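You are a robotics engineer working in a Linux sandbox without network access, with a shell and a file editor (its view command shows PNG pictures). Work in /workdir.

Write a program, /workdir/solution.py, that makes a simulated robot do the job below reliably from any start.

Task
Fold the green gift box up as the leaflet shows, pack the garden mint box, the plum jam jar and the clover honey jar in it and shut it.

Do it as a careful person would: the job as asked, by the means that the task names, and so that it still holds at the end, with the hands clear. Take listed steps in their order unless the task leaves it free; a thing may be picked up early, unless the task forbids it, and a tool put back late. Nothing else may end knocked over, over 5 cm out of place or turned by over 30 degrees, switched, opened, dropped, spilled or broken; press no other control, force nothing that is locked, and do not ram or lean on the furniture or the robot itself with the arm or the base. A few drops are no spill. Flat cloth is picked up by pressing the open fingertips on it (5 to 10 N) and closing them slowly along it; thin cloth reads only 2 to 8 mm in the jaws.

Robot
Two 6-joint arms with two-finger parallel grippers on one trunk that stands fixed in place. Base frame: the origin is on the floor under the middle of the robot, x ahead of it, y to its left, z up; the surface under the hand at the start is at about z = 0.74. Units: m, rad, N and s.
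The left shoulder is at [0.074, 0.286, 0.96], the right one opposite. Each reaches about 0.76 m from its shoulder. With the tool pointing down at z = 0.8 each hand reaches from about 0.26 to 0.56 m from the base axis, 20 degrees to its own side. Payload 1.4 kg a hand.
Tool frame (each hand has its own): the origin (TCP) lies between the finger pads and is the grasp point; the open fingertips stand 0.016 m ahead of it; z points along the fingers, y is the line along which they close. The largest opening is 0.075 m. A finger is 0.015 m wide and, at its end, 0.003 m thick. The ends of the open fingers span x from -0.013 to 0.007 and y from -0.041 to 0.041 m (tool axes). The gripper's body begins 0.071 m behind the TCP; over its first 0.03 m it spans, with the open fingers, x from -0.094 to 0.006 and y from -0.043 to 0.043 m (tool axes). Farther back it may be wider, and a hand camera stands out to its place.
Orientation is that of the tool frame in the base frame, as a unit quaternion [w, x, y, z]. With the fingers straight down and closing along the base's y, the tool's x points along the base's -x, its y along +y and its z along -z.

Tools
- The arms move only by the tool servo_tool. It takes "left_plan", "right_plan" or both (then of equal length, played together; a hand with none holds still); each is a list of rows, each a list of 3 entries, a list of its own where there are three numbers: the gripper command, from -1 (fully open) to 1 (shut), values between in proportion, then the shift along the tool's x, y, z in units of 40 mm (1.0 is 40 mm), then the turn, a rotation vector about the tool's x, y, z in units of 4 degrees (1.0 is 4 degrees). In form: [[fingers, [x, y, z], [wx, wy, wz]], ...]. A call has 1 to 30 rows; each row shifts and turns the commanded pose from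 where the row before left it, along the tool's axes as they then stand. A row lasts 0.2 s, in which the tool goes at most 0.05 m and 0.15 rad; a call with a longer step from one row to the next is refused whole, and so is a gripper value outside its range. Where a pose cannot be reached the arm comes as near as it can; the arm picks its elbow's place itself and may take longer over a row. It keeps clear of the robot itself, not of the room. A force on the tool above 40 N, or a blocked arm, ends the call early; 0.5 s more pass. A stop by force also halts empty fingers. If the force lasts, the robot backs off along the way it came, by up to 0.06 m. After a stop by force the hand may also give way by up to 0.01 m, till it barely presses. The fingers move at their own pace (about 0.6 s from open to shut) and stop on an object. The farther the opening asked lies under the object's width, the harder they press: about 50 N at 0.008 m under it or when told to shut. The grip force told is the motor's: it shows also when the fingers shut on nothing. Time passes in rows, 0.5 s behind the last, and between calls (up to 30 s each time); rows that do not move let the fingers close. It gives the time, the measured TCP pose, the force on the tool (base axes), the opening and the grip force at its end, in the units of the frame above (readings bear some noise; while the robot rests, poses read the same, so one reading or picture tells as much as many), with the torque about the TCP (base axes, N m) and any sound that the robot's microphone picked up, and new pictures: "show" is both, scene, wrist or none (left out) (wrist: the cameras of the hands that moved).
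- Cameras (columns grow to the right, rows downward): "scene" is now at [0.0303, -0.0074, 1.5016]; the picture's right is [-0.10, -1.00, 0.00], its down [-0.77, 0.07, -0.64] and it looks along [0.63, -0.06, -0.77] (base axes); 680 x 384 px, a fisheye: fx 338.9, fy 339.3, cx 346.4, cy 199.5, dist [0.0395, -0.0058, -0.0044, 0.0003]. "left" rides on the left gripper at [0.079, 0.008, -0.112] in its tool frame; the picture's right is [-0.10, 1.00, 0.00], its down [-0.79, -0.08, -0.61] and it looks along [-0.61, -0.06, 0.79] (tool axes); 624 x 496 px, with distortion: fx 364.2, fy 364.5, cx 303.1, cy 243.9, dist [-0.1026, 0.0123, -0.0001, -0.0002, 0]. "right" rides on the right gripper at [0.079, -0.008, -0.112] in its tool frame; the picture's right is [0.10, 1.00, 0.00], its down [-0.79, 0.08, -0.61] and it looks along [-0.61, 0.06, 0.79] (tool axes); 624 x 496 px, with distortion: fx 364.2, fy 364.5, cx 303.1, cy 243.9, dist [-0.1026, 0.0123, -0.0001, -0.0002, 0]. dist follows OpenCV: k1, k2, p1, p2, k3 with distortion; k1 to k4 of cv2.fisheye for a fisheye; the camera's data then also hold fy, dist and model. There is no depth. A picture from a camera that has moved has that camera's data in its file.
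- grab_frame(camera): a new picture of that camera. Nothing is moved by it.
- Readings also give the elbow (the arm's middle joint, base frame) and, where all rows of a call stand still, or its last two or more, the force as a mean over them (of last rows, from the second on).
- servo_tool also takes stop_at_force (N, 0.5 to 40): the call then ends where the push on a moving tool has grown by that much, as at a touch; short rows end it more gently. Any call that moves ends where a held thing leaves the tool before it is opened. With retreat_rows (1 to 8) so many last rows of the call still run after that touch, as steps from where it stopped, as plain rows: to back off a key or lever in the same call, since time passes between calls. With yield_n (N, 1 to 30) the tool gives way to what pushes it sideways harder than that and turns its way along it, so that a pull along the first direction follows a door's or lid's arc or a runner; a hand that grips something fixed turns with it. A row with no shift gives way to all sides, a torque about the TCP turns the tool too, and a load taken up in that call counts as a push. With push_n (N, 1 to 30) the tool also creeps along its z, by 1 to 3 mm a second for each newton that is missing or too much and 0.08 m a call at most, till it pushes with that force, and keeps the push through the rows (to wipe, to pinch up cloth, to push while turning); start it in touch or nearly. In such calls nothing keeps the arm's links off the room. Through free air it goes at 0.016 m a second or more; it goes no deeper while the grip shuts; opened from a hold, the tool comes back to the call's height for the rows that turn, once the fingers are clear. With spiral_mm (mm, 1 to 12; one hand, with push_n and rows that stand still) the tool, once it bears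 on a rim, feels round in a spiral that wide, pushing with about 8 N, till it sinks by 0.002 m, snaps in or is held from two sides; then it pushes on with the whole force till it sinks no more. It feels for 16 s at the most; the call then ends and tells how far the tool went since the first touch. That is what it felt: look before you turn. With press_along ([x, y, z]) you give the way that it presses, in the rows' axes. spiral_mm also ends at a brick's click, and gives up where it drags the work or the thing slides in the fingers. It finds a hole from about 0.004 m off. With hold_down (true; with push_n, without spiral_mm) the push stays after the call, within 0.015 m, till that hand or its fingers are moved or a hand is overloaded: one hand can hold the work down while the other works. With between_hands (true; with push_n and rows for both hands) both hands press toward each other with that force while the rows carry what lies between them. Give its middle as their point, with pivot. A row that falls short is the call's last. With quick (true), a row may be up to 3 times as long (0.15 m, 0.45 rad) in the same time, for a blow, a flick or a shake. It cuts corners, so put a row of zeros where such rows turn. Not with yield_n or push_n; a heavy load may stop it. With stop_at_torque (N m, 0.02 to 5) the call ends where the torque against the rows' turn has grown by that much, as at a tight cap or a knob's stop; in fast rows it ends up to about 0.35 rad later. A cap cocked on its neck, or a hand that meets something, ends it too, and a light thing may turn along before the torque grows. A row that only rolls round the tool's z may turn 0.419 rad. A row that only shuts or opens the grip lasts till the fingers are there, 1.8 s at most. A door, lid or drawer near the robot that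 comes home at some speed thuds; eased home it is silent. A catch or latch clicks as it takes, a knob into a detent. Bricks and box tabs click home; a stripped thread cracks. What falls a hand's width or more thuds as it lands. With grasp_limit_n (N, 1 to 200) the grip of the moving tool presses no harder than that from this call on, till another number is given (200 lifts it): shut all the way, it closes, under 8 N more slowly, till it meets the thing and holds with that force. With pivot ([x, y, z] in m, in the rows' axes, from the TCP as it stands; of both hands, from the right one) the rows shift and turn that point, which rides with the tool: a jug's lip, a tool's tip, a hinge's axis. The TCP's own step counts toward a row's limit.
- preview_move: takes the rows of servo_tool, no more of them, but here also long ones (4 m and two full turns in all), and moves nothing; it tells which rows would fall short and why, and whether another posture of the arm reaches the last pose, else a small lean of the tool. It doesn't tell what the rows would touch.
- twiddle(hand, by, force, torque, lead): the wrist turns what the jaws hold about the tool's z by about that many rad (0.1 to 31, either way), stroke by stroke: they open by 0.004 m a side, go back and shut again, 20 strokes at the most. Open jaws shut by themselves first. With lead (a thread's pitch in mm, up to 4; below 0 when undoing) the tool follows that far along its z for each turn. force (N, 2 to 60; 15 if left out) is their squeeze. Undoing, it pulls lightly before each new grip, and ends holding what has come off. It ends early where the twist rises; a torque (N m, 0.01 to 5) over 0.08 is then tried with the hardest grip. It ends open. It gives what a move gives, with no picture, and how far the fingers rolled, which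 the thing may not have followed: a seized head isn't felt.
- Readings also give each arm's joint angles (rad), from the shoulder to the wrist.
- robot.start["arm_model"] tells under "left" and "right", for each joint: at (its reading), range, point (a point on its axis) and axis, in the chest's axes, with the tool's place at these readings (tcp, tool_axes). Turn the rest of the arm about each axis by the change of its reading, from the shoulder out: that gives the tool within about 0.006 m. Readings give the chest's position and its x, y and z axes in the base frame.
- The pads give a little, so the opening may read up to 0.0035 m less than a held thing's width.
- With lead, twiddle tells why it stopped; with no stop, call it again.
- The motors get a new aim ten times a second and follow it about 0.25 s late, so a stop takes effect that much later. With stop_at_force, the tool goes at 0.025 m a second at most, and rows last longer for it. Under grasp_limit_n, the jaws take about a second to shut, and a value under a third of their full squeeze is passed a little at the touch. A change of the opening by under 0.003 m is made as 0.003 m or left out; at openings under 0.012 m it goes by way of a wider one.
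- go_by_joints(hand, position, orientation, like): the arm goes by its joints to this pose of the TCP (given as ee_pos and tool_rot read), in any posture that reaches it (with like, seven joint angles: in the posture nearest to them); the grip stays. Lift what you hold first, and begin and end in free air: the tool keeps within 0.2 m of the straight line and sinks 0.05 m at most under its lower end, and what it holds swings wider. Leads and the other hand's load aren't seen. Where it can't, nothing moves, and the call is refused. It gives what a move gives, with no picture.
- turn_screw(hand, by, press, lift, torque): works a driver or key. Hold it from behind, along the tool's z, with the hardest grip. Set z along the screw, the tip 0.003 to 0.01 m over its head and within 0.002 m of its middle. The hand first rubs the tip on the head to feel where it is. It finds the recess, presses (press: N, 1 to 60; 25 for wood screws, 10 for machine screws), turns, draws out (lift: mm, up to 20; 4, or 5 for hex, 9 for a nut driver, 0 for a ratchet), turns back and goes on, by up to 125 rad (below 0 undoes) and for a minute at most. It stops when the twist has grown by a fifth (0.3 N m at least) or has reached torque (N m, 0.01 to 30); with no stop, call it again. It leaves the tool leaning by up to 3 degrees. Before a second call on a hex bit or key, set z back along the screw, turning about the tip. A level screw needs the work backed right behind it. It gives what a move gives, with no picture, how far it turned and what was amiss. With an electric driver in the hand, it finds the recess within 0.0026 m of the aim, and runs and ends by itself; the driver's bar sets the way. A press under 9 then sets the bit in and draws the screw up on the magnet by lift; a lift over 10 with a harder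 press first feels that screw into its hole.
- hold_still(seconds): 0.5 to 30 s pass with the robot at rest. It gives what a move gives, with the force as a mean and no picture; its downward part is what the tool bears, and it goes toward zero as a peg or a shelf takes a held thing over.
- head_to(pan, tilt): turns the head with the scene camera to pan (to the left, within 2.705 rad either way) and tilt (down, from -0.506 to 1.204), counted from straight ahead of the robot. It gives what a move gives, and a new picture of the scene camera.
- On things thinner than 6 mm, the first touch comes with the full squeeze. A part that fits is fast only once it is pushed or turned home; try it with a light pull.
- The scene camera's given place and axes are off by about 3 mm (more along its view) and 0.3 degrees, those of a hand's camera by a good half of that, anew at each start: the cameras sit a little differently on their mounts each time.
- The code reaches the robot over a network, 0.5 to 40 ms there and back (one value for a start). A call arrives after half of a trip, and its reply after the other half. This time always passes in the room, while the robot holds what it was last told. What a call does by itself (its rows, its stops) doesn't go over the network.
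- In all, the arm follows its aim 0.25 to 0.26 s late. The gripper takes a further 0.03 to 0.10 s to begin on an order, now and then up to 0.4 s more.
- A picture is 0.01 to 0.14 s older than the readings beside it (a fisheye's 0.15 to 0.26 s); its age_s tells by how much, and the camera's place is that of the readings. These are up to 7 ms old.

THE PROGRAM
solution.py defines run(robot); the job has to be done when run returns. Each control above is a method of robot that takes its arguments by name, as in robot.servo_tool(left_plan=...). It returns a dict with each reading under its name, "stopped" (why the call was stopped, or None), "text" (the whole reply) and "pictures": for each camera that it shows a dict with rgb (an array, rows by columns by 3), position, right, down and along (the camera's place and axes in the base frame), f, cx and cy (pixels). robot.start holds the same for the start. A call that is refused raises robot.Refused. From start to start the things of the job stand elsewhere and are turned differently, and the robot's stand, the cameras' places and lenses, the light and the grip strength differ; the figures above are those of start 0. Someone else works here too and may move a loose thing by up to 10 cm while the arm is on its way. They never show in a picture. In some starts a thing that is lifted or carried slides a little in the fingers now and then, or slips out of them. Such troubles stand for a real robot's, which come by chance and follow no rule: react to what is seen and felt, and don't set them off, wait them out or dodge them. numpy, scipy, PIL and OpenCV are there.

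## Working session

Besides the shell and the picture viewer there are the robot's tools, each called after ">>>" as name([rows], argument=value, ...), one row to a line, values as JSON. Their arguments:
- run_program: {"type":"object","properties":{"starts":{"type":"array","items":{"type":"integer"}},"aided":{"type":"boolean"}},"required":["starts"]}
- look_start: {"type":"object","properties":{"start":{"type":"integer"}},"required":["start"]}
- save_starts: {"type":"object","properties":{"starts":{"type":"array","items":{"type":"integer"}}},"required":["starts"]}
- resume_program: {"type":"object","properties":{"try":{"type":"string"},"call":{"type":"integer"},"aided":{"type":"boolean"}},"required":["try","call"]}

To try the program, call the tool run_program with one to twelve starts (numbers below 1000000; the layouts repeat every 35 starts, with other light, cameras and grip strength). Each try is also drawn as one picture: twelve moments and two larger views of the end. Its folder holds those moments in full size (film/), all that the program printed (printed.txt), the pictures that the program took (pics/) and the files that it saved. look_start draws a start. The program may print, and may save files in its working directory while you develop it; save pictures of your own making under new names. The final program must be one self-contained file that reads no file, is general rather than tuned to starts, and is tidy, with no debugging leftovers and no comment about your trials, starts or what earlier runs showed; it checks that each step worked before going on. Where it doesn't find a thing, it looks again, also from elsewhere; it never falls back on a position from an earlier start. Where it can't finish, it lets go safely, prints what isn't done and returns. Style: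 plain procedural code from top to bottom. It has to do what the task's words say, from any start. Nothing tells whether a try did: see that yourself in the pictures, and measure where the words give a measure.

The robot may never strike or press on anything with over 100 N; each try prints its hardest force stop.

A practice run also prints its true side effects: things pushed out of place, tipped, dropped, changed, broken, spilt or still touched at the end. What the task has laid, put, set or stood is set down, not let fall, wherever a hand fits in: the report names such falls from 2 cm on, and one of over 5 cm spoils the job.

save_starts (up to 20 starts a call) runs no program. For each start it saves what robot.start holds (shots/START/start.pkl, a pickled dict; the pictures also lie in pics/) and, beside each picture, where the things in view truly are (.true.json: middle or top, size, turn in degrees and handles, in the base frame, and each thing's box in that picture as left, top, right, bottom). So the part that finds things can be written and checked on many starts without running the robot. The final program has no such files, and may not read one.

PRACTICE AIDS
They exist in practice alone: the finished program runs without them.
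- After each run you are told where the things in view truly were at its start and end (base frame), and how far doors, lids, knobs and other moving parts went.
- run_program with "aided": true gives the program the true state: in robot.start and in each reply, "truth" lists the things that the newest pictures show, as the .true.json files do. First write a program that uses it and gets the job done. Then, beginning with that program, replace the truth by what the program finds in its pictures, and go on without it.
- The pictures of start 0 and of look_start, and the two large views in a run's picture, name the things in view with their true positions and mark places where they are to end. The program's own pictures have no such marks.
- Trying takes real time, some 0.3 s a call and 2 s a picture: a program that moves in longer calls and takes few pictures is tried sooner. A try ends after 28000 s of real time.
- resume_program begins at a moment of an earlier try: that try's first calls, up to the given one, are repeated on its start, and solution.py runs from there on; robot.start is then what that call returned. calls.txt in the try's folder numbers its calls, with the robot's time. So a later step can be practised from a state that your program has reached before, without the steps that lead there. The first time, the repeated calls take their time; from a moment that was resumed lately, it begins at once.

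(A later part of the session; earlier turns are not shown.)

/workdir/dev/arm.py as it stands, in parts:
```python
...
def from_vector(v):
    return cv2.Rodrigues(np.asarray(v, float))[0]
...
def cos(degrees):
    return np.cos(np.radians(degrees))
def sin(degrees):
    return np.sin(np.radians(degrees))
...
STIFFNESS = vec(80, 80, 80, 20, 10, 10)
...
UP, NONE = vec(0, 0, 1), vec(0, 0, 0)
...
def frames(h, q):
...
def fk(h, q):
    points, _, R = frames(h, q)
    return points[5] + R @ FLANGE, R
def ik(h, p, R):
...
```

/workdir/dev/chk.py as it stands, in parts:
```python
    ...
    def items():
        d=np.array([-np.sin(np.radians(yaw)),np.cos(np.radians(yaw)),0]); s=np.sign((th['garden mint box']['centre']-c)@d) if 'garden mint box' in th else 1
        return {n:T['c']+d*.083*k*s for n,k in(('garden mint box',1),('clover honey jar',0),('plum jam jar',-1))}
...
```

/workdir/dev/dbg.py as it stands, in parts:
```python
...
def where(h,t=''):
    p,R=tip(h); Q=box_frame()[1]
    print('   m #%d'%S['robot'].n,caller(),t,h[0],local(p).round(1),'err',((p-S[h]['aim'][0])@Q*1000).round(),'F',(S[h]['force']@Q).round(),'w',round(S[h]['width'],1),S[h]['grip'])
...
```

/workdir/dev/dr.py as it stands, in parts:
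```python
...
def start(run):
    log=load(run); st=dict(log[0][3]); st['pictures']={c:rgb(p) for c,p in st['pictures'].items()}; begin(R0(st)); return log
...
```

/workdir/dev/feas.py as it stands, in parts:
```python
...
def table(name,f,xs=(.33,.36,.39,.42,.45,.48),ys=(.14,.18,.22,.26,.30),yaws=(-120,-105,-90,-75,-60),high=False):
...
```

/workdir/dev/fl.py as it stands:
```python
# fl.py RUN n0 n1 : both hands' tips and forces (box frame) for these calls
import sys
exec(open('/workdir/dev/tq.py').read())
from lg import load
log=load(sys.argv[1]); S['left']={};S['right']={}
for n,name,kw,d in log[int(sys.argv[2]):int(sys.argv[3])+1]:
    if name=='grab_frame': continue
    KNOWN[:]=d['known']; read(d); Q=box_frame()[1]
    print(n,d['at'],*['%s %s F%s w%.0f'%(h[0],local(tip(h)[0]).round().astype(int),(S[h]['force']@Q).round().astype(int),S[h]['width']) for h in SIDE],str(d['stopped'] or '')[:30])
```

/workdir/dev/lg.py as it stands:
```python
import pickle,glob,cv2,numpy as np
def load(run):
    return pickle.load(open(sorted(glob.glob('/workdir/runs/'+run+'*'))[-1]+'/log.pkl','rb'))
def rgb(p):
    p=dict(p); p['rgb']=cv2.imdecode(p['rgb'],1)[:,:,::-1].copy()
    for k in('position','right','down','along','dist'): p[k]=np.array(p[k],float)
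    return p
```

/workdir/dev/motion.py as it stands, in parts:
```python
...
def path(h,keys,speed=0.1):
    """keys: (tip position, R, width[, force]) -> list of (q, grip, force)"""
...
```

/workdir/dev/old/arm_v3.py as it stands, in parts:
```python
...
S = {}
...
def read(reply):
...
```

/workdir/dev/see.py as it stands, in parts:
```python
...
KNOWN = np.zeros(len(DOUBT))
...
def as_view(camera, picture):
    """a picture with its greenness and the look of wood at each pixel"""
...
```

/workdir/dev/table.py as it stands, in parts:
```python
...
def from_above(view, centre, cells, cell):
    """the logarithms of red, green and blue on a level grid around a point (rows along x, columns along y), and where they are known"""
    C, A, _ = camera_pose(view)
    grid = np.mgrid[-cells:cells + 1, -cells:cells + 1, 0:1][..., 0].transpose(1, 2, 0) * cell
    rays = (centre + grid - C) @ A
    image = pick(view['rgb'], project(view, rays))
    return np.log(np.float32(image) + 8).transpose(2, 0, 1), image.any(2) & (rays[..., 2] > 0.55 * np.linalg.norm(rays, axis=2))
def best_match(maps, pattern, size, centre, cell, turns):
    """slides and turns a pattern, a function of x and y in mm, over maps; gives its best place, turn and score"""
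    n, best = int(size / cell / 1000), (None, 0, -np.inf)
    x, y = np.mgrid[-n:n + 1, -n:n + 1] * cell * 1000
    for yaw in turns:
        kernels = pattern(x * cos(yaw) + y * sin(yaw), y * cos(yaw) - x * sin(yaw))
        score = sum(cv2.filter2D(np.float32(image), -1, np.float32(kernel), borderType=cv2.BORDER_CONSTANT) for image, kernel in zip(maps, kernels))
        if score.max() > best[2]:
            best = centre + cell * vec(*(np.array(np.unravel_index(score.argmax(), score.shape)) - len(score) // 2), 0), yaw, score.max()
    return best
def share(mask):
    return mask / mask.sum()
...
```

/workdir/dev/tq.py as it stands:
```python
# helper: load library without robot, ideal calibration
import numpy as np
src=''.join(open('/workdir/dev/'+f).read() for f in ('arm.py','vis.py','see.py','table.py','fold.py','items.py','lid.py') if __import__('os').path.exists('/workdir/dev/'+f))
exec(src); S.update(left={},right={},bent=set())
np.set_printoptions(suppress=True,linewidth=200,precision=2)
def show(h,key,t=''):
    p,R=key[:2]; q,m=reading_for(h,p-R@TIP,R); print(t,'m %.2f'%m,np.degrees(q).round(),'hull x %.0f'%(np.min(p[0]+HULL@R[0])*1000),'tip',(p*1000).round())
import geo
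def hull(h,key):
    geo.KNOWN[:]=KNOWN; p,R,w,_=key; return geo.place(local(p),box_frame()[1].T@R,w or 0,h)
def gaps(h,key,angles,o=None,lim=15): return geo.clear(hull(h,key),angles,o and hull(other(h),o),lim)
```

```bash
cd /workdir/dev; W=130 ./pr 076_start20 'drag' | tail -32; W=130 ./pr 076_start42 'raise_front|hold_base|brace'; W=130 ./pr 076_start61 'raise_front|hold_base|brace'
```

```text
 m #174 drag_blank:30 l [-121.5 -2 3.6] err [2 -9 1] F [-0 -4 7] w 0.0 34.6
 m #174 drag_blank:30 r [118.5 -9.4 5.1] err [3 5 -1] F [1 4 4] w 0.0 38.4
 m #175 drag_blank:31 l [-120.4 8.5 94.5] err [3 1 1] F [0 -1 -1] w 0.0 35.2
 m #175 drag_blank:31 r [117.2 -9.5 96] err [1 5 0] F [-0 -0 -2] w 0.0 38.9
L #180 drag_blank:6 378 167 -85 err 5 -1 -0 232/0 | 
L #187 drag_blank:24 379 167 -85 err 6 -1 -0 147/0,81/13,159/17 | 
 m #188 drag_blank:26 l [-120.3 -2.7 15.7] err [-0 -2 1] F [-0 -0 1] w 0.0 34.8
 m #188 drag_blank:26 r [120.3 -1.7 16.5] err [0 -1 -1] F [0 -0 1] w 0.0 38.0
 m #189 drag_blank:27 l [-120.2 -4.8 2.8] err [-0 -4 -0] F [1 -1 9] w 0.0 34.1
 m #189 drag_blank:27 r [122.3 -5.7 3.3] err [2 -5 -2] F [1 -2 11] w 0.0 38.6
 m #189 drag_blank:29 bear 8 l [-120.2 -4.8 2.8] err [-0 -4 -0] F [1 -1 9] w 0.0 34.1
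 m #190 drag_blank:29 r [122 -5.3 4.2] err [2 -5 -1] F [1 -1 8] w 0.0 38.2
 m #190 drag_blank:29 bear 5 r [122 -5.3 4.2] err [2 -5 -1] F [1 -1 8] w 0.0 38.2
 m #191 drag_blank:30 l [-121.8 -3.3 3.2] err [1 -10 0] F [1 -4 5] w 0.0 34.4
 m #191 drag_blank:30 r [119.7 -8.8 5] err [4 5 -1] F [-0 5 5] w 0.0 38.3
 m #192 drag_blank:31 l [-119.8 7.6 94.6] err [3 1 2] F [1 -0 -1] w 0.0 34.9
 m #192 drag_blank:31 r [117.9 -9.2 96.9] err [2 5 1] F [0 0 -1] w 0.0 38.9
L #197 drag_blank:6 378 167 -85 err 5 -2 1 234/0 | 
L #204 drag_blank:24 379 167 -86 err 6 -2 0 145/0,80/13,162/17 | 
 m #205 drag_blank:26 l [-119.1 -1 16.2] err [1 -0 1] F [1 0 2] w 0.0 38.4
 m #205 drag_blank:26 r [119.6 -2.3 16.8] err [-0 -2 -1] F [0 0 0] w 0.0 38.7
 m #206 drag_blank:27 l [-119.4 -3.7 3] err [1 -3 -0] F [0 0 10] w 0.0 38.8
 m #206 drag_blank:27 r [123.7 -6.2 2.9] err [4 -6 -3] F [1 -1 13] w 0.0 38.2
 m #206 drag_blank:29 bear 8 l [-119.4 -3.7 3] err [1 -3 -0] F [0 0 10] w 0.0 38.8
 m #207 drag_blank:29 r [122.1 -5.8 4.8] err [2 -6 -1] F [2 -3 8] w 0.0 38.2
 m #207 drag_blank:29 bear 3 r [122.1 -5.8 4.8] err [2 -6 -1] F [2 -3 8] w 0.0 38.2
 m #208 drag_blank:30 l [-121.6 -2.8 3.1] err [1 -9 0] F [2 -3 5] w 0.0 38.9
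 m #208 drag_blank:30 r [118.2 -11.3 5.5] err [2 2 -0] F [0 5 4] w 0.0 38.6
 m #209 drag_blank:31 l [-119.9 6.9 96.4] err [3 0 3] F [1 -1 -2] w 0.0 38.7
 m #209 drag_blank:31 r [117.7 -9.6 96.2] err [1 4 1] F [0 0 -1] w 0.0 38.8
 drag_blank(workplace(-68))
 File "solution.py", line 703, in drag_blank
== 076_start42
L #336 hold_base:3 342 176 -89 err -3 3 -0 213/1,157/6 | rbe=86 ri=26 F=19 li=25 lbe=87 lw=24
 m #337 hold_base:4 r [81.2 31.1 12.8] err [2 -1 -3] F [1 -2 0] w 0.0 42.4
 m #339 hold_base:5 settled r [77.4 32 17.4] err [-2 -0 1] F [-2 2 -1] w 0.0 42.0
 m #340 hold_base:6 r [80.3 31.1 3.8] err [1 -1 1] F [1 -2 8] w 0.0 42.2
 m #341 hold_base:7 r [81.3 30.4 1.8] err [2 -2 -1] F [3 -2 20] w 0.0 42.3
 m #342 hold_base:7 r [84.1 28.2 -1.5] err [5 -4 -5] F [4 -3 26] w 0.0 42.4
 m #342 hold_base:7 bear 24 r [84.1 28.2 -1.5] err [5 -4 -5] F [4 -3 26] w 0.0 42.4
L #346 raise_front:7 342 173 -89 err -4 -1 0 144/0,71/2 | rbe=86 ri=26 F=19 li=25 lbe=87 lw=24
 m #348 raise_front:8 l [17.4 -93.7 9.5] err [-2 -5 0] F [-1 -0 1] w 75.0 0.1
 m #354 raise_front:9 settled l [18.9 -86 10.5] err [-0 3 1] F [1 -1 -2] w 75.0 0.2
 m #355 brace:2 r [80.2 25.2 -1.9] err [4 -7 -5] F [5 -0 27] w 0.0 42.6
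 m #357 raise_front:11 l [17.2 -53.2 61] err [-2 -15 -6] F [1 -3 -3] w 60.6 2.4
 m #359 raise_front:12 l [1.3 -34.9 9.3] err [-18 -33 -25] F [4 -14 20] w 24.9 3.6
 m #359 raise_front:13 settled l [1.3 -34.9 9.3] err [-18 -33 -25] F [4 -14 20] w 24.9 3.6
 m #361 brace:2 r [77 31.4 -1.6] err [1 -0 -5] F [3 -2 23] w 0.0 41.8
 m #363 raise_front:16 l [18.4 -49.2 128.3] err [-1 1 1] F [1 0 -2] w 59.7 0.1
L #365 raise_front:17 361 182 -98 err -3 -1 -0 118/1,77/1 F 37(37) lfe 1(0) rfe -0(0) | rbe=86 ri=26 F=37 li=25 lbe=87 lw=24
L #369 raise_front:7 361 182 -98 err -3 -1 -0 128/0,81/0 | rbe=86 ri=26 F=37 li=25 lbe=87 lw=24
 m #371 raise_front:8 l [19.4 -85.5 28] err [0 -5 -2] F [1 -0 1] w 74.7 0.1
 m #377 raise_front:9 settled l [18.8 -77.5 30.8] err [-0 3 1] F [1 -1 1] w 74.7 0.1
 m #378 brace:2 r [82.6 22.6 -2.7] err [1 -4 -6] F [4 0 25] w 0.0 42.5
 m #379 raise_front:11 l [18.9 -41.1 67] err [-0 -2 -0] F [-1 -1 -2] w 60.3 1.6
! #380 raise_front:12 STOP stopped in row 7 (left hand): the force on the tool passed its limit at 41 N (the readings are from aft
 File "solution.py", line 870, in raise_front
== 076_start61
L #368 hold_base:3 375 159 -92 err 3 0 -1 191/0,124/11 | ri=21 rbe=87 F=21 li=26 lbe=88 lw=20
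 m #369 hold_base:4 r [80.3 29.7 13.7] err [1 -2 -2] F [3 -1 1] w 0.0 44.2
 m #372 hold_base:5 settled r [81.4 30.3 15.2] err [2 -2 -1] F [-0 -0 -1] w 0.0 43.9
! #373 hold_base:6 STOP stopped in row 4 (right hand): the force on the tool passed its limit at 40 N (the readings are from after
 File "solution.py", line 861, in raise_front
 hold_base((79, 32), hand(-12, -12, 37), 27)
 File "solution.py", line 746, in hold_base
```

```bash
cd /workdir/dev && W=150 ./pr 076_start5 . | sed -n '/MARK fears/,$p' | grep -v 'File\|^ *[~^a-z]*$' | sed 's/ri=.*lw=/../' | head -120
```

```text
MARK fears 441
L #444 hold_base:3 357 169 -74 err -2 5 -0 243/1,103/2 | F=91 rfe=85 rbe=87 ..24
 m #445 hold_base:4 r [-3.9 28.3 12.2] err [1 -2 -4] F [3 -2 1] w 0.0 42.2
 m #446 hold_base:5 settled r [-6.5 30.2 15.8] err [-2 0 -0] F [-2 4 -0] w 0.0 41.9
 m #447 hold_base:6 r [-6.2 30.1 6.8] err [-1 0 4] F [2 -1 7] w 0.0 41.3
 m #448 hold_base:7 r [-4.8 29.8 4.9] err [0 -0 2] F [1 -1 13] w 0.0 42.4
 m #449 hold_base:7 r [-4.8 29.6 3.9] err [0 -0 1] F [2 -2 18] w 0.0 41.9
 m #449 hold_base:7 bear 15 r [-4.8 29.6 3.9] err [0 -0 1] F [2 -2 18] w 0.0 41.9
L #452 grip_wing:3 359 170 -74 err -1 4 0 269/0,61/1 lw 24(24) | F=91 rfe=85 rbe=87 ..24
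 m #453 grip_wing:7 l [-156.7 182 26.2] err [0 -5 -1] F [-1 -0 0] w 40.0 0.0
 m #455 grip_wing:8 settled l [-158 186.3 26.8] err [-1 -0 -1] F [2 -3 2] w 40.0 0.0
 m #456 grip_wing:9 l [-130 191.7 21.2] err [-13 5 -0] F [-6 2 1] w 39.8 0.1
 m #457 grip_wing:10 l [-91.5 183 23.6] err [2 -4 -2] F [-1 2 -2] w 40.0 0.1
 m #459 grip_wing:11 settled l [-93.6 185.5 24.8] err [0 -1 -1] F [1 -3 0] w 40.0 0.1
 m #460 grip_wing:12 l [-105.9 190.1 14.4] err [-2 4 2] F [1 -2 1] w 2.2 52.1
 m #461 raise_back:8 l [-105.9 180.1 53.4] err [-2 6 -3] F [2 3 -4] w 2.2 33.2
 m #463 raise_back:9 settled l [-103 176.5 56.9] err [1 2 0] F [1 -1 -2] w 2.2 33.0
 m #464 raise_back:10 l [-108.3 60.1 127.6] err [-9 2 -1] F [-6 3 2] w 2.8 8.7
 m #467 raise_back:11 settled l [-100.9 57.3 128.1] err [-2 -0 -1] F [-10 5 -2] w 3.2 10.2
 m #468 raise_back:12 l [-99.9 88.5 125.5] err [-1 2 -1] F [-3 0 0] w 2.8 7.9
L #469 raise_back:13 364 168 -77 err 0 4 0 233/0 B 78(74) lw 4(10) | F=91 rfe=85 B=74 rbe=87 ..10 lid=4
 m #470 raise_back:14 l [-98 75.4 126] err [0 -2 -2] F [-1 -2 -0] w 21.8 0.8
 m #471 raise_back:15 l [-79.2 83.2 126.1] err [-8 5 -2] F [-5 -1 1] w 22.0 0.9
 m #474 raise_back:16 settled l [-71.7 85.8 131.5] err [-1 7 4] F [2 -1 2] w 21.8 0.3
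 m #475 raise_back:17 l [-71.7 92.2 129.6] err [-0 5 4] F [1 -2 1] w 2.6 31.7
L #476 raise_back:18 367 167 -79 err -0 4 0 225/0 B 75(73) lid 5(6) lw -0(5) | F=91 rfe=85 B=73 rbe=87 ..5 lid=6
 m #477 raise_back:20 l [-75.6 90.7 127.5] err [-4 3 2] F [-2 -2 3] w 2.6 31.5
 m #478 let_go:2 r [-7.3 27.2 9.3] err [4 7 6] F [4 -2 6] w 0.0 41.5
 m #479 let_go:5 r [6.6 8.5 114] err [-4 -1 1] F [-2 1 -0] w 0.0 41.7
MARK back 480
L #483 roll_side:5 365 167 -80 err -1 5 -1 288/0,59/8 | F=91 rfe=85 B=70 rbe=87 ..3 lid=8
 m #484 roll_side:6 r [240.8 20 6.3] err [-1 -6 -4] F [0 1 1] w 0.0 41.7
 m #487 roll_side:7 settled r [241.8 23.4 8] err [1 -3 -2] F [-1 -1 0] w 0.0 41.4
 m #488 roll_side:8 r [170.2 20.8 66.3] err [-10 -5 0] F [2 -0 -2] w 0.0 41.4
 m #490 push_along:5 r [75.8 21.2 65.1] err [-5 -3 -5] F [2 -1 2] w 60.0 0.7
 m #491 roll_side:17 l [-73.2 52.1 132.8] err [-2 2 4] F [-3 2 5] w 2.6 32.0
 m #494 roll_side:18 settled l [-73 54 131.4] err [-2 4 3] F [-3 -2 10] w 2.6 31.5
 m #496 push_along:5 r [87 23.8 32.6] err [6 -1 -4] F [4 -1 2] w 30.8 5.5
L #497 latch_side:5 362 164 -80 err 0 4 0 184/1 | F=89 rfe=90 ro=90 rt=14 B=83 rbe=90 ..3 lid=11
 m #499 clamp:1 r [99.5 24.9 34.6] err [5 0 -5] F [-2 3 -3] w 8.0 52.1
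 m #501 clamp:1 r [92 24 40.2] err [-3 -1 1] F [-3 3 -1] w 34.2 0.4
 m #503 clamp:1 r [91.3 22.7 22.7] err [-4 -2 1] F [1 -3 10] w 34.4 0.8
 m #503 latch_side:10 bear 6 r [91.3 22.7 22.7] err [-4 -2 1] F [1 -3 10] w 34.4 0.8
 m #505 clamp:1 r [90.9 23.5 24.3] err [-4 -1 3] F [2 -2 8] w 34.4 1.3
 m #507 latch_side:13 r [91.2 21.2 16.8] err [-4 -3 -5] F [-1 -1 16] w 34.0 0.0
 m #509 latch_side:13 r [93.2 16.1 6.6] err [-2 -8 -15] F [-0 -1 28] w 34.0 0.1
 m #509 latch_side:13 bear 34 r [93.2 16.1 6.6] err [-2 -8 -15] F [-0 -1 28] w 34.0 0.1
 m #511 clamp:1 r [93.5 16.9 7.1] err [-1 -8 -14] F [-0 -2 28] w 34.0 0.0
 m #513 clamp:1 r [89.9 23.9 22.1] err [-5 -1 1] F [1 -1 3] w 34.2 0.7
 m #515 clamp:1 r [98.6 24 22.6] err [4 -0 1] F [3 -2 5] w 8.4 54.2
 m #517 clamp:1 r [99.2 19.2 14.5] err [4 -5 -7] F [3 -3 26] w 8.4 53.4
 m #519 latch_side:18 r [101.1 17 8.8] err [6 -8 -13] F [1 -2 29] w 8.4 53.4
 m #519 latch_side:18 bear 32 r [101.1 17 8.8] err [6 -8 -13] F [1 -2 29] w 8.4 53.4
 m #521 clamp:1 r [102.2 17.6 8.7] err [7 -7 -13] F [0 -3 28] w 8.8 13.6
! #523 clamp:1 heard: click, click
 m #523 clamp:1 r [102.4 18.3 8.7] err [7 -6 -13] F [1 -3 28] w 9.2 7.2
 m #525 clamp:1 r [100.2 19.7 9.4] err [5 -5 -12] F [1 -2 27] w 16.4 0.4
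 m #527 latch_side:23 r [97.6 22.9 32.1] err [2 -2 -1] F [-0 0 -2] w 25.0 0.0
 m #529 latch_side:25 r [91.2 6.2 99.6] err [-4 1 5] F [-1 0 -1] w 29.6 0.1
MARK right 529
L #533 grip_side:2 360 159 -81 err 0 2 0 180/1,82/8 | F=89 rfe=90 ro=90 rt=90 B=86 rbe=90 ..3 lid=7
 m #535 grip_side:3 r [96.1 -11 33] err [1 -5 -3] F [-1 -1 1] w 39.6 0.1
 m #537 grip_side:4 settled r [93.9 -6.5 35] err [-1 -1 -0] F [1 -3 2] w 39.6 0.1
 m #539 grip_side:5 r [97 -5.2 35.7] err [2 1 0] F [2 -2 1] w 9.0 29.7
 m #541 grip_side:7 r [94.9 -8.1 33.2] err [-0 -2 -2] F [-1 1 13] w 9.0 29.6
 m #542 release_lid:1 l [-79.9 52.8 124.5] err [-0 -2 -4] F [-1 2 -1] w 50.4 0.2
 m #543 release_lid:3 l [-156 26.5 128] err [3 -3 2] F [-1 2 1] w 50.4 0.0
L #546 fold_left_side:3 360 159 -80 err 0 2 1 222/3,111/4 lid 2(1) lw 9(12) | F=89 rfe=90 ro=90 rt=90 B=87 rbe=90 ..12
L #547 carry:3 360 160 -80 err 0 3 1 227/2 | F=89 rfe=90 ro=90 rt=90 B=87 rbe=90 ..12
 m #549 carry:10 r [90.1 25.8 37.4] err [-2 -3 -2] F [2 -2 0] w 9.0 29.6
 m #550 carry:11 settled r [91.9 30.1 39.4] err [-0 1 -0] F [2 -3 -0] w 9.0 29.2
 m #552 carry:12 r [90.5 26.7 33.4] err [-1 -3 -2] F [0 -1 15] w 9.0 29.4
L #553 carry:3 406 171 -87 err 1 3 1 187/5 | F=89 rfe=90 ro=90 rt=90 B=87 rbe=90 ..12
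L #556 roll_side:5 406 170 -87 err 1 2 1 188/7,64/3 | F=89 rfe=90 ro=90 rt=90 B=87 rbe=90 ..12
 m #557 roll_side:6 l [-237 21 8] err [3 -5 -2] F [-0 1 1] w 0.0 41.5
 m #560 roll_side:7 settled l [-240.2 26.9 10.3] err [-1 1 0] F [2 -2 1] w 0.0 41.8
 m #561 roll_side:8 l [-166.8 20.4 66.5] err [13 -6 1] F [-3 2 -0] w 0.0 41.5
 m #563 push_along:5 l [-81.4 29.4 72.7] err [-1 5 3] F [-1 0 3] w 60.4 0.1
 m #565 push_along:5 l [-60.4 36.9 57.1] err [21 12 20] F [-4 -12 16] w 45.2 13.8
L #566 latch_side:5 432 151 -95 err 1 4 0 133/3 | F=89 rfe=90 ro=90 rt=90 B=90 rbe=90 ..15
 m #567 clamp:1 l [-80.2 36.5 60.2] err [15 12 21] F [-7 -12 10] w 35.4 53.7
 m #568 clamp:1 l [-80.9 37.3 59.6] err [14 13 20] F [-3 -14 16] w 36.4 10.9
 m #569 clamp:1 l [-80.5 51 59.5] err [15 27 38] F [-3 -15 21] w 36.0 9.4
 m #570 latch_side:10 l [-80.7 52.3 60.9] err [14 28 40] F [-1 -8 8] w 36.0 8.6
 m #570 latch_side:10 bear -6 l [-80.7 52.3 60.9] err [14 28 40] F [-1 -8 8] w 36.0 8.6
 m #571 clamp:1 l [-81.1 52 60.5] err [14 28 39] F [-1 -7 7] w 35.8 8.1
 m #572 latch_side:13 l [-80.9 51.4 59.5] err [14 27 38] F [-1 -7 15] w 35.6 7.5
 m #574 latch_side:13 l [-81.4 48.1 51.8] err [14 24 30] F [-2 -11 24] w 35.4 5.8
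 m #576 latch_side:13 l [-82.3 47.4 50.1] err [13 23 29] F [-3 -10 26] w 35.2 4.3
 m #578 latch_side:13 l [-82.5 45.9 48.4] err [13 21 27] F [-3 -10 27] w 35.0 3.6
 m #578 latch_side:13 bear 32 l [-82.5 45.9 48.4] err [13 21 27] F [-3 -10 27] w 35.0 3.6
 m #580 clamp:1 l [-82.7 45 42.8] err [12 20 21] F [-2 -7 24] w 34.4 0.8
 m #582 clamp:1 l [-86.8 52.3 54.3] err [8 28 33] F [0 -1 1] w 33.8 1.6
 m #583 clamp:1 l [-88.4 51.4 53.8] err [7 27 32] F [-3 -3 2] w 16.0 47.3
 m #585 clamp:1 l [-89.1 46.1 45.8] err [6 22 24] F [-3 -6 23] w 14.0 37.3
 m #587 latch_side:18 l [-90.3 43.1 42.1] err [5 19 21] F [-2 -9 28] w 13.6 34.9
 m #587 latch_side:18 bear 34 l [-90.3 43.1 42.1] err [5 19 21] F [-2 -9 28] w 13.6 34.9
 m #589 clamp:1 l [-90.4 42.8 41.7] err [5 18 20] F [-2 -9 27] w 14.0 12.5
 m #591 clamp:1 l [-89.6 45.3 38.7] err [5 21 17] F [-1 -1 20] w 15.6 8.7
! #593 clamp:1 STOP stopped in row 1 (left hand): the force on the tool passed its limit at 65 N (the readings are from after the 
Traceback (most recent call last):
RuntimeError: stopped in row 1 (left hand): the force on the tool passed its limit at 65 N (the readings are from after the stop); the commanded pose 
```

```bash
cd /workdir/dev && W=190 ./pr 076_start5 '^L #(497|556|566)'; python3 fl.py 076_start5 561 565;  python3 fl.py 076_start61 372 373; python3 - <<'E'
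from lg import load
log=load('076_start61'); print(log[373][2]); print(log[373][3]['text'][:500])
E
RAW=1 N=2 python3 dr.py 076_start5 566 && ls /workdir/runs/076_start5/film
```

```text
== 076_start5
L #497 latch_side:5 362 164 -80 err 0 4 0 184/1 | F=89 rfe=90 ro=90 rt=14 B=83 rbe=90 ri=136 lfe=86 lbe=87 li=26 lw=3 lid=11
L #556 roll_side:5 406 170 -87 err 1 2 1 188/7,64/3 | F=89 rfe=90 ro=90 rt=90 B=87 rbe=90 ri=91 lfe=86 lbe=87 li=26 lw=12
L #566 latch_side:5 432 151 -95 err 1 4 0 133/3 | F=89 rfe=90 ro=90 rt=90 B=90 rbe=90 ri=91 lfe=89 lo=84 lbe=120 li=115 lw=15
561 roll_side:8 l [-167   20   67] F[-3  2  0] w0 r [95 -8 33] F[ 1 -2 15] w9 
372 hold_base:5 l [-213   16  137] F[ 1 -3  0] w75 r [81 30 15] F[ 0  0 -1] w0 
373 hold_base:6 l [-213   17  138] F[0 1 0] w75 r [81 28  6] F[0 0 1] w0 stopped in row 4 (right hand):
{'right_plan': [[1.0, [0.9171817390016281, 0.25856449964334427, 0.5624647240969323], [-0.15874018493647846, 0.8136219126980034, 0.48416620668147414]], [1.0, [0.19667799769402064, 0.04138310466794466, 0.11276332877144235], [-0.05059283564430431, 0.1847256850395182, 0.08515835531028126]], [1.0, [0.19607904933442538, 0.041142859400112655, 0.11331089677575054], [-0.050753151942517824, 0.18520933317422925, 0.08470535255955486]], [1.0, [0.0, 0.0, 0.0], [0.0, 0.0, 0.0]]]}
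time_s: 494.2
left_ee_pos: [0.3916, 0.373, 0.8885]
left_tool_rot: [0.088, 0.568, 0.815, -0.076]
left_wrist_force: [0.7, -0.1, 0.4]
left_torque: [0.0, 0.02, 0.03]
left_width: 0.075
left_gripper_force: 0.0
left_joint angles: [-0.204, 0.319, 0.0, 1.798, 1.012, 1.34, -1.421]
left_elbow: [0.161, 0.3211, 1.2109]
right_ee_pos: [0.3915, 0.0751, 0.7689]
right_tool_rot: [0.263, -0.602, 0.721, 0.221]
right_wrist_force: [0.4, -0.2, 1.2]
right_torque: [-0.03, 0.0, 0.03]
right_width: 0.0
right_gripper_force: 
00_0s.png
01_56s.png
02_176s.png
03_255s.png
04_316s.png
05_443s.png
06_483s.png
07_529s.png
08_556s.png
09_606s.png
10_674s.png
11_719s.pngTraceback (most recent call last):
  File "/workdir/dev/fl.py", line 8, in <module>
    KNOWN[:]=d['known']; read(d); Q=box_frame()[1]
                         ~~~~^^^
  File "<string>", line 96, in read
KeyError: 'left_joint angles'
```

```bash
cd /workdir/dev && sed -i "s/if name=='grab_frame': continue/if name in('grab_frame','preview_move'): continue/" fl.py && grep -n -A12 "^def command_for" old/arm_v3.py; python3 - <<'E'
exec(open('/workdir/dev/tq.py').read())
from lg import load
for run,r in (('076_start61',(369,374)),('076_start42',(337,341))):
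  log=load(run)
  for n,name,kw,d in log[r[0]:r[1]]:
    if name!='servo_tool': continue
    KNOWN[:]=d['known']; read(d)
    print(n,np.degrees(S['right']['q']).round(1),S['right']['force'],[(np.array(x[1])*40).round().tolist() for x in kw['right_plan']][-5:])
print(log[1][3]['text'][-300:])
print(load('076_start61')[373][3]['text'][-400:])
E
python3 fl.py 076_start5 561 565
```

```text
162:def command_for(h, point, force):
163-    """the joint command that holds the present target against friction and gives this push"""
164-    arm = S[h]
165-    P, A, R = frames(h, arm['target'])
166-    point = point + R @ arm.get('contact', np.zeros(3))
167-    dead, bias = friction(h, arm['target'])
168-    lead = arm['way'] * dead + bias + arm['trim']
169-    return np.clip(arm['target'] + lead + np.cross(A, point - P) @ force / STIFFNESS, Q_LOW, Q_HIGH)
170-def plan(h, keys, speed):
171-    arm = S[h]
172-    p0, R0, w0, F0 = arm['aim']
173-    command, at, rows = arm['command'], arm['q'].copy(), []
174-    for p, R, w, F in keys:
369 [ 43.6  43.5  99.3   2.5 -22.  -28.7] [-1.5 -3.3  1. ] [[13.0, -3.0, 19.0], [9.0, 1.0, 20.0], [-6.0, -7.0, 18.0], [9.0, 1.0, 20.0], [0.0, 0.0, 0.0]]
370 [ 43.2  43.3  99.    2.1 -22.6 -29.4] [-0.1 -0.2 -1.4] [[-28.0, -9.0, -18.0], [0.0, 0.0, 0.0]]
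371 [ 43.6  43.3  99.5   2.2 -22.3 -28.8] [ 1.4  0.8 -2.1] [[26.0, 17.0, -0.0], [0.0, 0.0, 0.0]]
372 [ 43.3  43.2  99.5   2.5 -22.5 -29.2] [-0.4  0.5 -1.1] [[-14.0, -9.0, -3.0], [0.0, 0.0, 0.0]]
373 [ 43.5  44.5  99.5   1.7 -22.5 -29.1] [ 0.4 -0.2  1.2] [[37.0, 10.0, 22.0], [8.0, 2.0, 5.0], [8.0, 2.0, 5.0], [0.0, 0.0, 0.0]]
337 [ 47.   44.5  97.7   4.9 -18.4 -23.4] [-2.2 -1.4  0.1] [[11.0, -4.0, 20.0], [8.0, 0.0, 21.0], [-7.0, -5.0, 19.0], [8.0, 1.0, 21.0], [0.0, 0.0, 0.0]]
338 [ 47.   44.3  97.2   4.7 -18.7 -23.4] [ 0.5 -1.2 -2. ] [[-30.0, 0.0, -18.0], [0.0, 0.0, 0.0]]
339 [ 47.   44.3  97.2   5.1 -19.  -23.4] [ 1.9  2.3 -1.3] [[26.0, 11.0, -1.0], [0.0, 0.0, 0.0]]
340 [ 46.9  46.   97.4   3.9 -18.8 -23.4] [-1.6 -1.5  7.7] [[23.0, -8.0, 22.0], [8.0, 1.0, 5.0], [8.0, 1.0, 5.0], [0.0, 0.0, 0.0]]
every row is in reach
, 1.148]
right joints allow a turn about the tool's z of: [2.618, -1.571]
chest position: [0.0, -0.0, 0.96]
chest axes: [[1.0, 0.0, 0.0], [0.0, 1.0, 0.0], [0.0, 0.0, 1.0]]
head pan, tilt: [0.099, 1.002]
stops so far: 1, the hardest at 40 N
stopped in row 4 (right hand): the force on the tool passed its limit at 40 N (the readings are from after the stop); the commanded pose is now the measured one
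561 roll_side:8 l [-167   20   67] F[-3  2  0] w0 r [95 -8 33] F[ 1 -2 15] w9 
563 push_along:5 l [-81  29  73] F[-1  0  3] w60 r [115   0  33] F[ 5 -1 16] w10 
565 push_along:5 l [-60  37  57] F[ -4 -12  16] w45 r [113   4  33] F[ 3  1 13] w9 
```

View /workdir/dev/t.jpg

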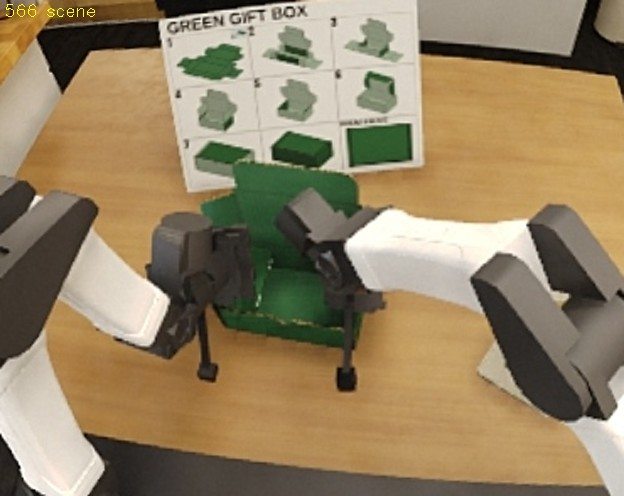

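```bash
cd /workdir/dev && cat > cm.py <<'E'
# cm.py RUN hand n0 n1: rebuilt command minus reading (deg) and the force that this stands for
import sys
exec(open('/workdir/dev/tq.py').read())
from lg import load
log=load(sys.argv[1]); h=sys.argv[2]; read(log[0][3]); p,R=fk(h,S[h]['q'])
for n,name,kw,d in log[1:int(sys.argv[4])+1]:
    if name!='servo_tool': continue
    read(d); q=S[h]['q']
    for _,s,w in kw.get(h+'_plan',[]): p=p+R@np.array(s)*.04; R=R@from_vector(np.radians(4)*np.array(w))
    if n>=int(sys.argv[3]):
        e=ik(h,p,R)[0]-q; P,A,_=frames(h,q); t=fk(h,q)[0]; J=np.c_[np.cross(A,t-P),A]
        print(n,d['at'],np.degrees(e).round(1),'est',-np.linalg.solve(J,STIFFNESS*e)[:3].round(),'read',S[h]['force'].round())
    if d['stopped']: p,R=fk(h,q)
E
python3 cm.py 076_start61 right 369 373; python3 cm.py 076_start42 right 337 342
```

```text
369 hold_base:4 [ 0.2  1.3 -1.3 -1.5  0.6  0.7] est [-10. -10.   5.] read [-2. -3.  1.]
370 hold_base:5 [-0.2 -1.9 -1.1 -1.3 -0.9 -0.5] est [-0.  1. -6.] read [-0. -0. -1.]
371 hold_base:5 [ 0.2 -1.9  0.5  1.3  0.9  0.8] est [ 8.  6. -7.] read [ 1.  1. -2.]
372 hold_base:5 [-0.3 -1.7 -1.5  1.1 -1.  -0.6] est [-6. -2. -8.] read [-0.  0. -1.]
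373 hold_base:6 [-0.1  3.2  0.8 -1.8  0.6  0.3] est [-3. -4. 13.] read [ 0. -0.  1.]
337 hold_base:4 [ 0.3  1.2 -1.3 -1.3  0.6  0.9] est [ -9. -12.   4.] read [-2. -1.  0.]
338 hold_base:5 [ 0.2 -2.  -1.  -1.1 -1.2  0.8] est [ 1.  0. -6.] read [ 0. -1. -2.]
339 hold_base:5 [ 0.2 -2.   1.2  1.  -1.1  0.8] est [12. 12. -7.] read [ 2.  2. -1.]
340 hold_base:6 [-0.1  2.6  1.2 -1.4  0.5 -0.1] est [ 1. -0. 11.] read [-2. -2.  8.]
341 hold_base:7 [-0.1  5.6  3.5  4.2  3.1 -0.1] est [ 1.  1. 17.] read [-2. -3. 20.]
342 hold_base:7 [-0.1  7.9  4.3  6.4  4.3 -0.1] est [-3. -2. 23.] read [-3. -4. 26.]
```

```bash
cd /workdir/dev
python3 - <<'E'
exec(open('/workdir/dev/dr.py').read().split("if __name__")[0])
ims=[]
for run in ('075_start26','075_start29','076_start20','076_start42'):
    log=start(run)
    ent=[e for e in log if e[1]=='grab_frame' and e[3]['at'].startswith(('clear_the_way','slide_tray'))]
    row=[]
    for e in (ent[0],ent[1]):
        KNOWN[:]=e[3]['known']; c,p=list(e[3]['pictures'].items())[0]; v=as_view(c,rgb(p))
        t={x['name']:x for x in e[3]['truth']}; ce=np.array(t['clover honey jar']['centre']); ce[2]=.777
        im,_=from_above(v,ce,155,0.001); im=np.uint8(np.clip(np.exp(im.transpose(1,2,0))-8,0,255))[::-1,::-1,::-1]; row.append(im)
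    ims.append(np.vstack(row))
cv2.imwrite('t.jpg',np.hstack(ims),[1,92])
print({k:v for k,v in t['garden mint box'].items()}); print(t['plum jam jar'])
E
```

```text
{'name': 'garden mint box', 'centre': [0.371, -0.236, 0.758], 'size': [0.07, 0.045, 0.026], 'yaw': -172.0, 'tilt': 0, 'foot_top_z': [0.745, 0.771]}
{'name': 'plum jam jar', 'centre': [0.348, -0.072, 0.764], 'size': [0.043, 0.043, 0.038], 'yaw': -172.0, 'tilt': 0, 'foot_top_z': [0.745, 0.783]}
```

View /workdir/dev/t.jpg

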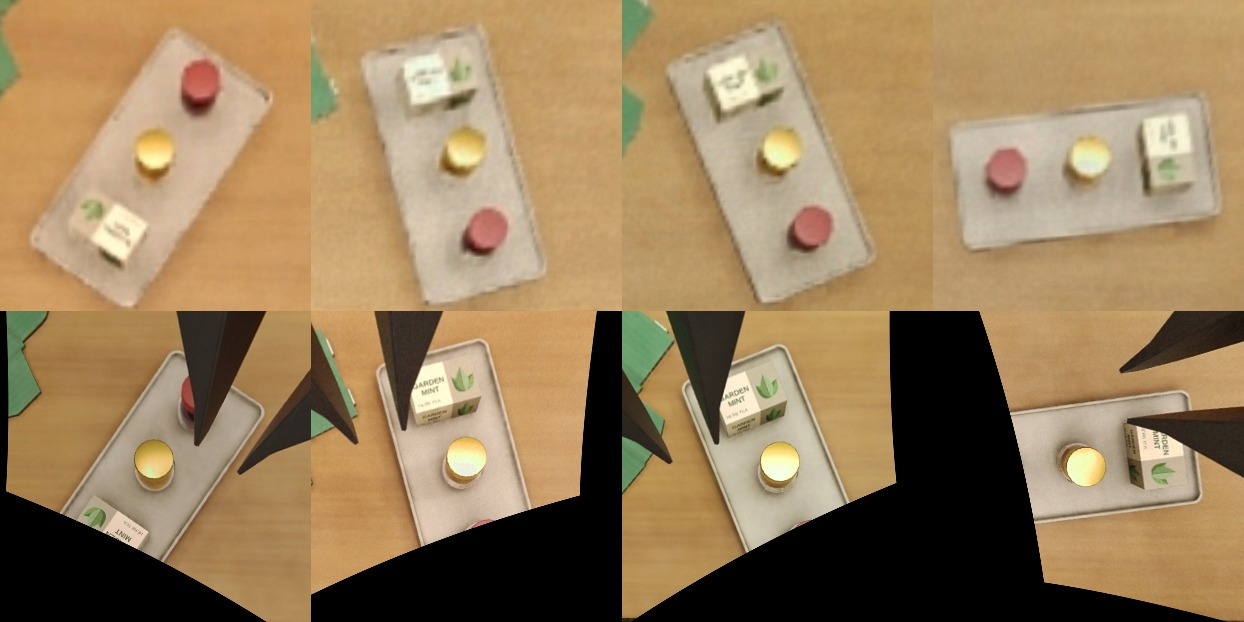

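```bash
cd /workdir/dev && cat > items.py <<'E'

# ---------------------------------------------------------------- finding and packing the gifts
def lid_pattern(x, y):
    r = np.hypot(x, y)
    return [(share(r < 21) + share((r > 15) & (r < 21))) / 2 - share((r > 23) & (r < 31))]
def mint_pattern(x, y):
    leaf, top = np.hypot(x - 18, y) < 9, (np.abs(x) < 35) & (np.abs(y) < 22.5)
    white, around = top & (x < 1), (np.abs(x + 17) < 26) & (np.abs(y) < 30.5)
    return [share(leaf) - share(top & (np.hypot(x - 18, y) > 14)), share(white) - share(around & ~white)]
# name: height at which it is sought (mm), its looks from the logarithms of red, green and blue, pattern, turns, least score
LOOKS = {'garden mint box': (26, lambda r, g, b: [np.clip(g - r, -0.1, 0.2), g + b - r], mint_pattern, range(0, 360, 6), 0.2),
         'plum jam jar': (34, lambda r, g, b: [np.clip(r - g, 0.2, 0.9)], lid_pattern, [0], 0.2),
         'clover honey jar': (34, lambda r, g, b: [r + g - b], lid_pattern, [0], 0.2)}
def find_item(name, view, near, span):
    """gives the place of the item's foot and its turn, or None; near holds the height of what it stands on"""
    height, looks, pattern, turns, least = LOOKS[name]
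    centre = near + UP * height / 1000
    for cell in (0.003, 0.001):
        colours, known = from_above(view, centre, int((span + 0.045) / cell), cell)
        known &= colours.max(0) > np.percentile(colours[0], 75) - 0.7
        maps = [np.where(known, image, np.median(image[known])) for image in looks(*colours)]
        centre, yaw, score = best_match(maps, pattern, 54, centre, cell, turns, int(0.045 / cell))
        span, turns = 0.006, np.arange(yaw - 8, yaw + 9, 2) if len(turns) > 1 else turns
    S['score'] = score
    return (centre - UP * height / 1000, yaw) if score > least else None
E
python3 - <<'E'
s=open('/workdir/dev/table.py').read()
s=s.replace("def best_match(maps, pattern, size, centre, cell, turns):","def best_match(maps, pattern, size, centre, cell, turns, margin=1):")
s=s.replace("for image, kernel in zip(maps, kernels))\n","for image, kernel in zip(maps, kernels))\n        score = score[margin:-margin, margin:-margin]\n")
open('/workdir/dev/table.py','w').write(s)
E
cat > t4.py <<'E'
exec(open('/workdir/dev/dr.py').read().split("if __name__")[0]); exec(open('/workdir/dev/items.py').read())
import glob,os
for run in sorted(glob.glob('/workdir/runs/07[456]*')):
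    log=start(os.path.basename(run))
    ent=[e for e in log if e[1]=='grab_frame' and e[3]['at'].startswith(('clear_the_way','slide_tray'))]
    for e in ent[:2]:
        KNOWN[:]=e[3]['known']; c,p=list(e[3]['pictures'].items())[0]; v=as_view(c,rgb(p)); t={x['name']:x for x in e[3]['truth']}; s=''
        for n in LOOKS:
            if n not in t: s+=' '*26; continue
            ce=np.array(t[n]['centre']); ce[2]=.745
            LOOKS[n]=LOOKS[n][:4]+(-9,)
            f=find_item(n,v,ce+[.02,.01,0],.13); s+=' | %4.0f %4.0f %4.0f %5.2f  '%(*(f[0]-ce)[:2]*1000,(f[1]-t[n]['yaw']+180)%360-180 if 'mint' in n else 0,S['score'])
        print(os.path.basename(run)[2:],c[0],s)
E
python3 t4.py
```

```text
4_start20 s  |    6    0    4  0.61   |    4   -3    0  0.24   |    4   -1    0  0.36  
4_start20 r  |    1    0    4  0.58   |  102  127    0  0.02   |    2   -2    0  0.44  
4_start26 s  |  -75   41  -56  0.48   |    2    2    0  0.36   |    0    2    0  0.36  
4_start26 r  |  144  -66  174  0.46   |    2    2    0  0.14   |    4    2    0  0.60  
4_start29 s  |    4    6    5  0.50   |    5    3    0  0.24   |    3    3    0  0.34  
4_start29 r  | -114   18  103  0.51   |   82   25    0  0.05   |    7    2    0  0.62  
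4_start7 s  |   -2    0   -2  0.40   |    0    0    0  0.21   |   -2    0    0  0.14  
4_start7 r  |  -62  144   42  0.48   |    1   -1    0  0.24   |    0   -2    0  0.51  
5_start26 s  |  -80   55  -56  0.44   |    3    2    0  0.37   |    1    2    0  0.35  
5_start26 r  |  154  -69  170  0.48   |    1    1    0  0.14   |    3    1    0  0.60  
5_start29 s  |    5    6    5  0.50   |    5    2    0  0.24   |    2    3    0  0.34  
5_start29 r  |    7    3    5  0.55   |   50  100    0  0.03   |    7    1    0  0.38  
5_start5 s  |  154  -35   86  0.62   |   -1    1    0  0.33   |   -5    3    0  0.41  
5_start5 r  |   78   -6 -180  0.63   |   -4    3    0  0.39   |   -4    2    0  0.52  
5_start7 s  |   -2    0   -2  0.40   |    0    1    0  0.22   |   -2    0    0  0.14  
5_start7 r  |   -1    1   -2  0.53   |   94  -65    0  0.01   |    3    1    0  0.41  
6_start20 s  |    5    0    4  0.61   |    4   -2    0  0.23   |    5   -3    0  0.34  
6_start20 r  |    1    0    4  0.57   |  100  126    0  0.02   |    2   -2    0  0.45  
6_start42 s  |   -2   -2    6  0.44   |   -5    0    0  0.19   |   -4   -1    0  0.28  
6_start42 r  |   -4    4   -2  0.48   |   92  -67    0  0.03   |    0    5    0  0.51  
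6_start5 s  |  154  -35   86  0.59   |    0    1    0  0.30   |   -4    2    0  0.40  
6_start5 r  |   78   -7  178  0.60   |   -4    2    0  0.39   |   -4    2    0  0.52  
6_start61 s  |  154  -58   96  0.55   |    4   -4    0  0.31   |    0   -3    0  0.38  
6_start61 r  |  144  -75 -170  0.56   |    0   -5    0  0.21   |    0   -5    0  0.60  
```

```bash
cd /workdir/dev && cat > t5.py <<'E'
exec(open('/workdir/dev/dr.py').read().split("if __name__")[0]); exec(open('/workdir/dev/items.py').read())
import glob,os
np.set_printoptions(precision=2)
print('      white / beige / leaf / tray / wood / plum / honey centre / honey rim   (g, r-g, g-b)')
for run in ('074_start20','075_start26','075_start29','075_start5','075_start7','076_start42','076_start61'):
    log=start(run)
    ent=[e for e in log if e[1]=='grab_frame' and e[3]['at'].startswith(('clear_the_way','slide_tray'))]
    for e in ent[:2]:
        KNOWN[:]=e[3]['known']; c,p=list(e[3]['pictures'].items())[0]; v=as_view(c,rgb(p)); t={x['name']:x for x in e[3]['truth']}; s=''
        def val(n,z,m):
            ce=np.array(t[n]['centre']); ce[2]=z; im,k=from_above(v,ce,110,.001); X,Y=np.mgrid[-110:111,-110:111]; a=t[n]['yaw']; x,y=X*cos(a)+Y*sin(a),Y*cos(a)-X*sin(a)
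            r,g,b=np.median(im[:,m(x,y)&k],1); return '%.2f %5.2f %5.2f |'%(g,r-g,g-b)
        try:
          M,P,H='garden mint box','plum jam jar','clover honey jar'
          print(run[3:],c[0],val(M,.771,lambda x,y:(x<-4)&(x>-31)&(abs(y)<18)),val(M,.771,lambda x,y:(x>4)&(x<32)&(abs(y)<20)&(np.hypot(x-18,y)>14)),val(M,.771,lambda x,y:np.hypot(x-18,y)<7),val(H,.75,lambda x,y:(abs(x)>42)&(abs(x)<55)&(abs(y)<30)),val(H,.75,lambda x,y:(abs(x)>80)&(abs(y)<30)),val(P,.783,lambda x,y:np.hypot(x,y)<14),val(H,.783,lambda x,y:np.hypot(x,y)<9),val(H,.783,lambda x,y:abs(np.hypot(x,y)-16)<2))
        except Exception as x: pass
E
python3 t5.py 2>/dev/null
```

```text
      white / beige / leaf / tray / wood / plum / honey centre / honey rim   (g, r-g, g-b)
_start20 s 5.46  0.03  0.16 | 5.29  0.05  0.18 | 5.10 -0.07  0.37 | 5.27  0.06  0.14 | 5.06  0.21  0.42 | 4.80  0.47  0.10 | 5.54 -0.02  0.33 | 5.29  0.14  0.56 |
_start20 r 5.49  0.05  0.13 | 5.32  0.05  0.16 | 5.14 -0.18  0.46 | 5.33  0.04  0.11 | 5.06  0.22  0.48 | nan   nan   nan | 5.57 -0.01  0.17 | 5.45  0.10  0.48 |
_start26 s 5.51  0.05  0.17 | 5.30  0.13  0.19 | 5.16  0.04  0.34 | 5.27  0.13  0.16 | 5.08  0.28  0.45 | 4.66  0.66  0.14 | 5.43  0.13  0.46 | 5.27  0.18  0.49 |
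_start26 r 5.36  0.12  0.11 | 5.14  0.08  0.17 | 4.95 -0.10  0.44 | 5.12  0.09  0.13 | 4.92  0.25  0.45 | 3.89  0.15  0.13 | 5.36  0.14  0.41 | 5.11  0.18  0.80 |
_start29 s 5.49 -0.01  0.12 | 5.33  0.07  0.17 | 5.23 -0.04  0.31 | 5.30  0.07  0.12 | 5.12  0.21  0.38 | 4.84  0.47  0.08 | 5.44  0.08  0.39 | 5.25  0.13  0.43 |
_start29 r 5.52  0.03  0.15 | 5.31  0.10  0.16 | 5.17 -0.08  0.41 | 5.31  0.10  0.12 | 5.08  0.26  0.40 | nan   nan   nan | 5.55 -0.03  0.13 | 5.42  0.10  0.38 |
_start5 s 5.55  0.01  0.14 | 5.36  0.05  0.16 | 5.21 -0.09  0.36 | 5.30  0.06  0.13 | 5.08  0.22  0.44 | 4.63  0.64  0.10 | 5.35  0.14  0.66 | 5.31  0.11  0.52 |
_start5 r 5.21  0.07  0.15 | 5.11  0.08  0.17 | nan   nan   nan | 5.20  0.04  0.12 | 4.93  0.23  0.48 | 4.58  0.62  0.07 | 5.50 -0.01  0.36 | 5.36  0.09  0.34 |
_start7 s 5.56  0.00  0.11 | 5.39  0.14  0.17 | 5.32  0.01  0.31 | 5.38  0.14  0.14 | 5.19  0.24  0.39 | 4.98  0.47  0.12 | 5.54  0.01  0.19 | 5.50  0.06  0.23 |
_start7 r 5.40 -0.01  0.15 | 5.22  0.06  0.15 | 5.20 -0.08  0.29 | 5.20  0.05  0.13 | 5.00  0.20  0.39 | nan   nan   nan | 5.46 -0.07  0.29 | 5.38  0.00  0.33 |
_start42 s 5.49  0.02  0.13 | 5.30  0.05  0.14 | 5.16 -0.07  0.31 | 5.27  0.06  0.10 | 5.06  0.19  0.36 | 4.83  0.45  0.06 | 5.50 -0.01  0.33 | 5.43  0.02  0.32 |
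_start42 r 5.27  0.04  0.16 | 5.25  0.08  0.15 | 5.24 -0.05  0.28 | 5.25  0.08  0.10 | 5.04  0.22  0.38 | nan   nan   nan | 5.53  0.02  0.37 | 5.46  0.07  0.41 |
_start61 s 5.48  0.04  0.17 | 5.26  0.06  0.23 | 5.22  0.01  0.28 | 5.27  0.09  0.15 | 5.08  0.22  0.45 | 4.65  0.61  0.13 | 5.43  0.10  0.45 | 5.21  0.15  0.54 |
_start61 r 5.44  0.10  0.15 | 5.21  0.06  0.22 | 5.22 -0.07  0.34 | 5.21  0.07  0.15 | 5.04  0.22  0.48 | 4.06  0.66  0.19 | 5.36  0.16  0.60 | 5.16  0.11  0.39 |
```

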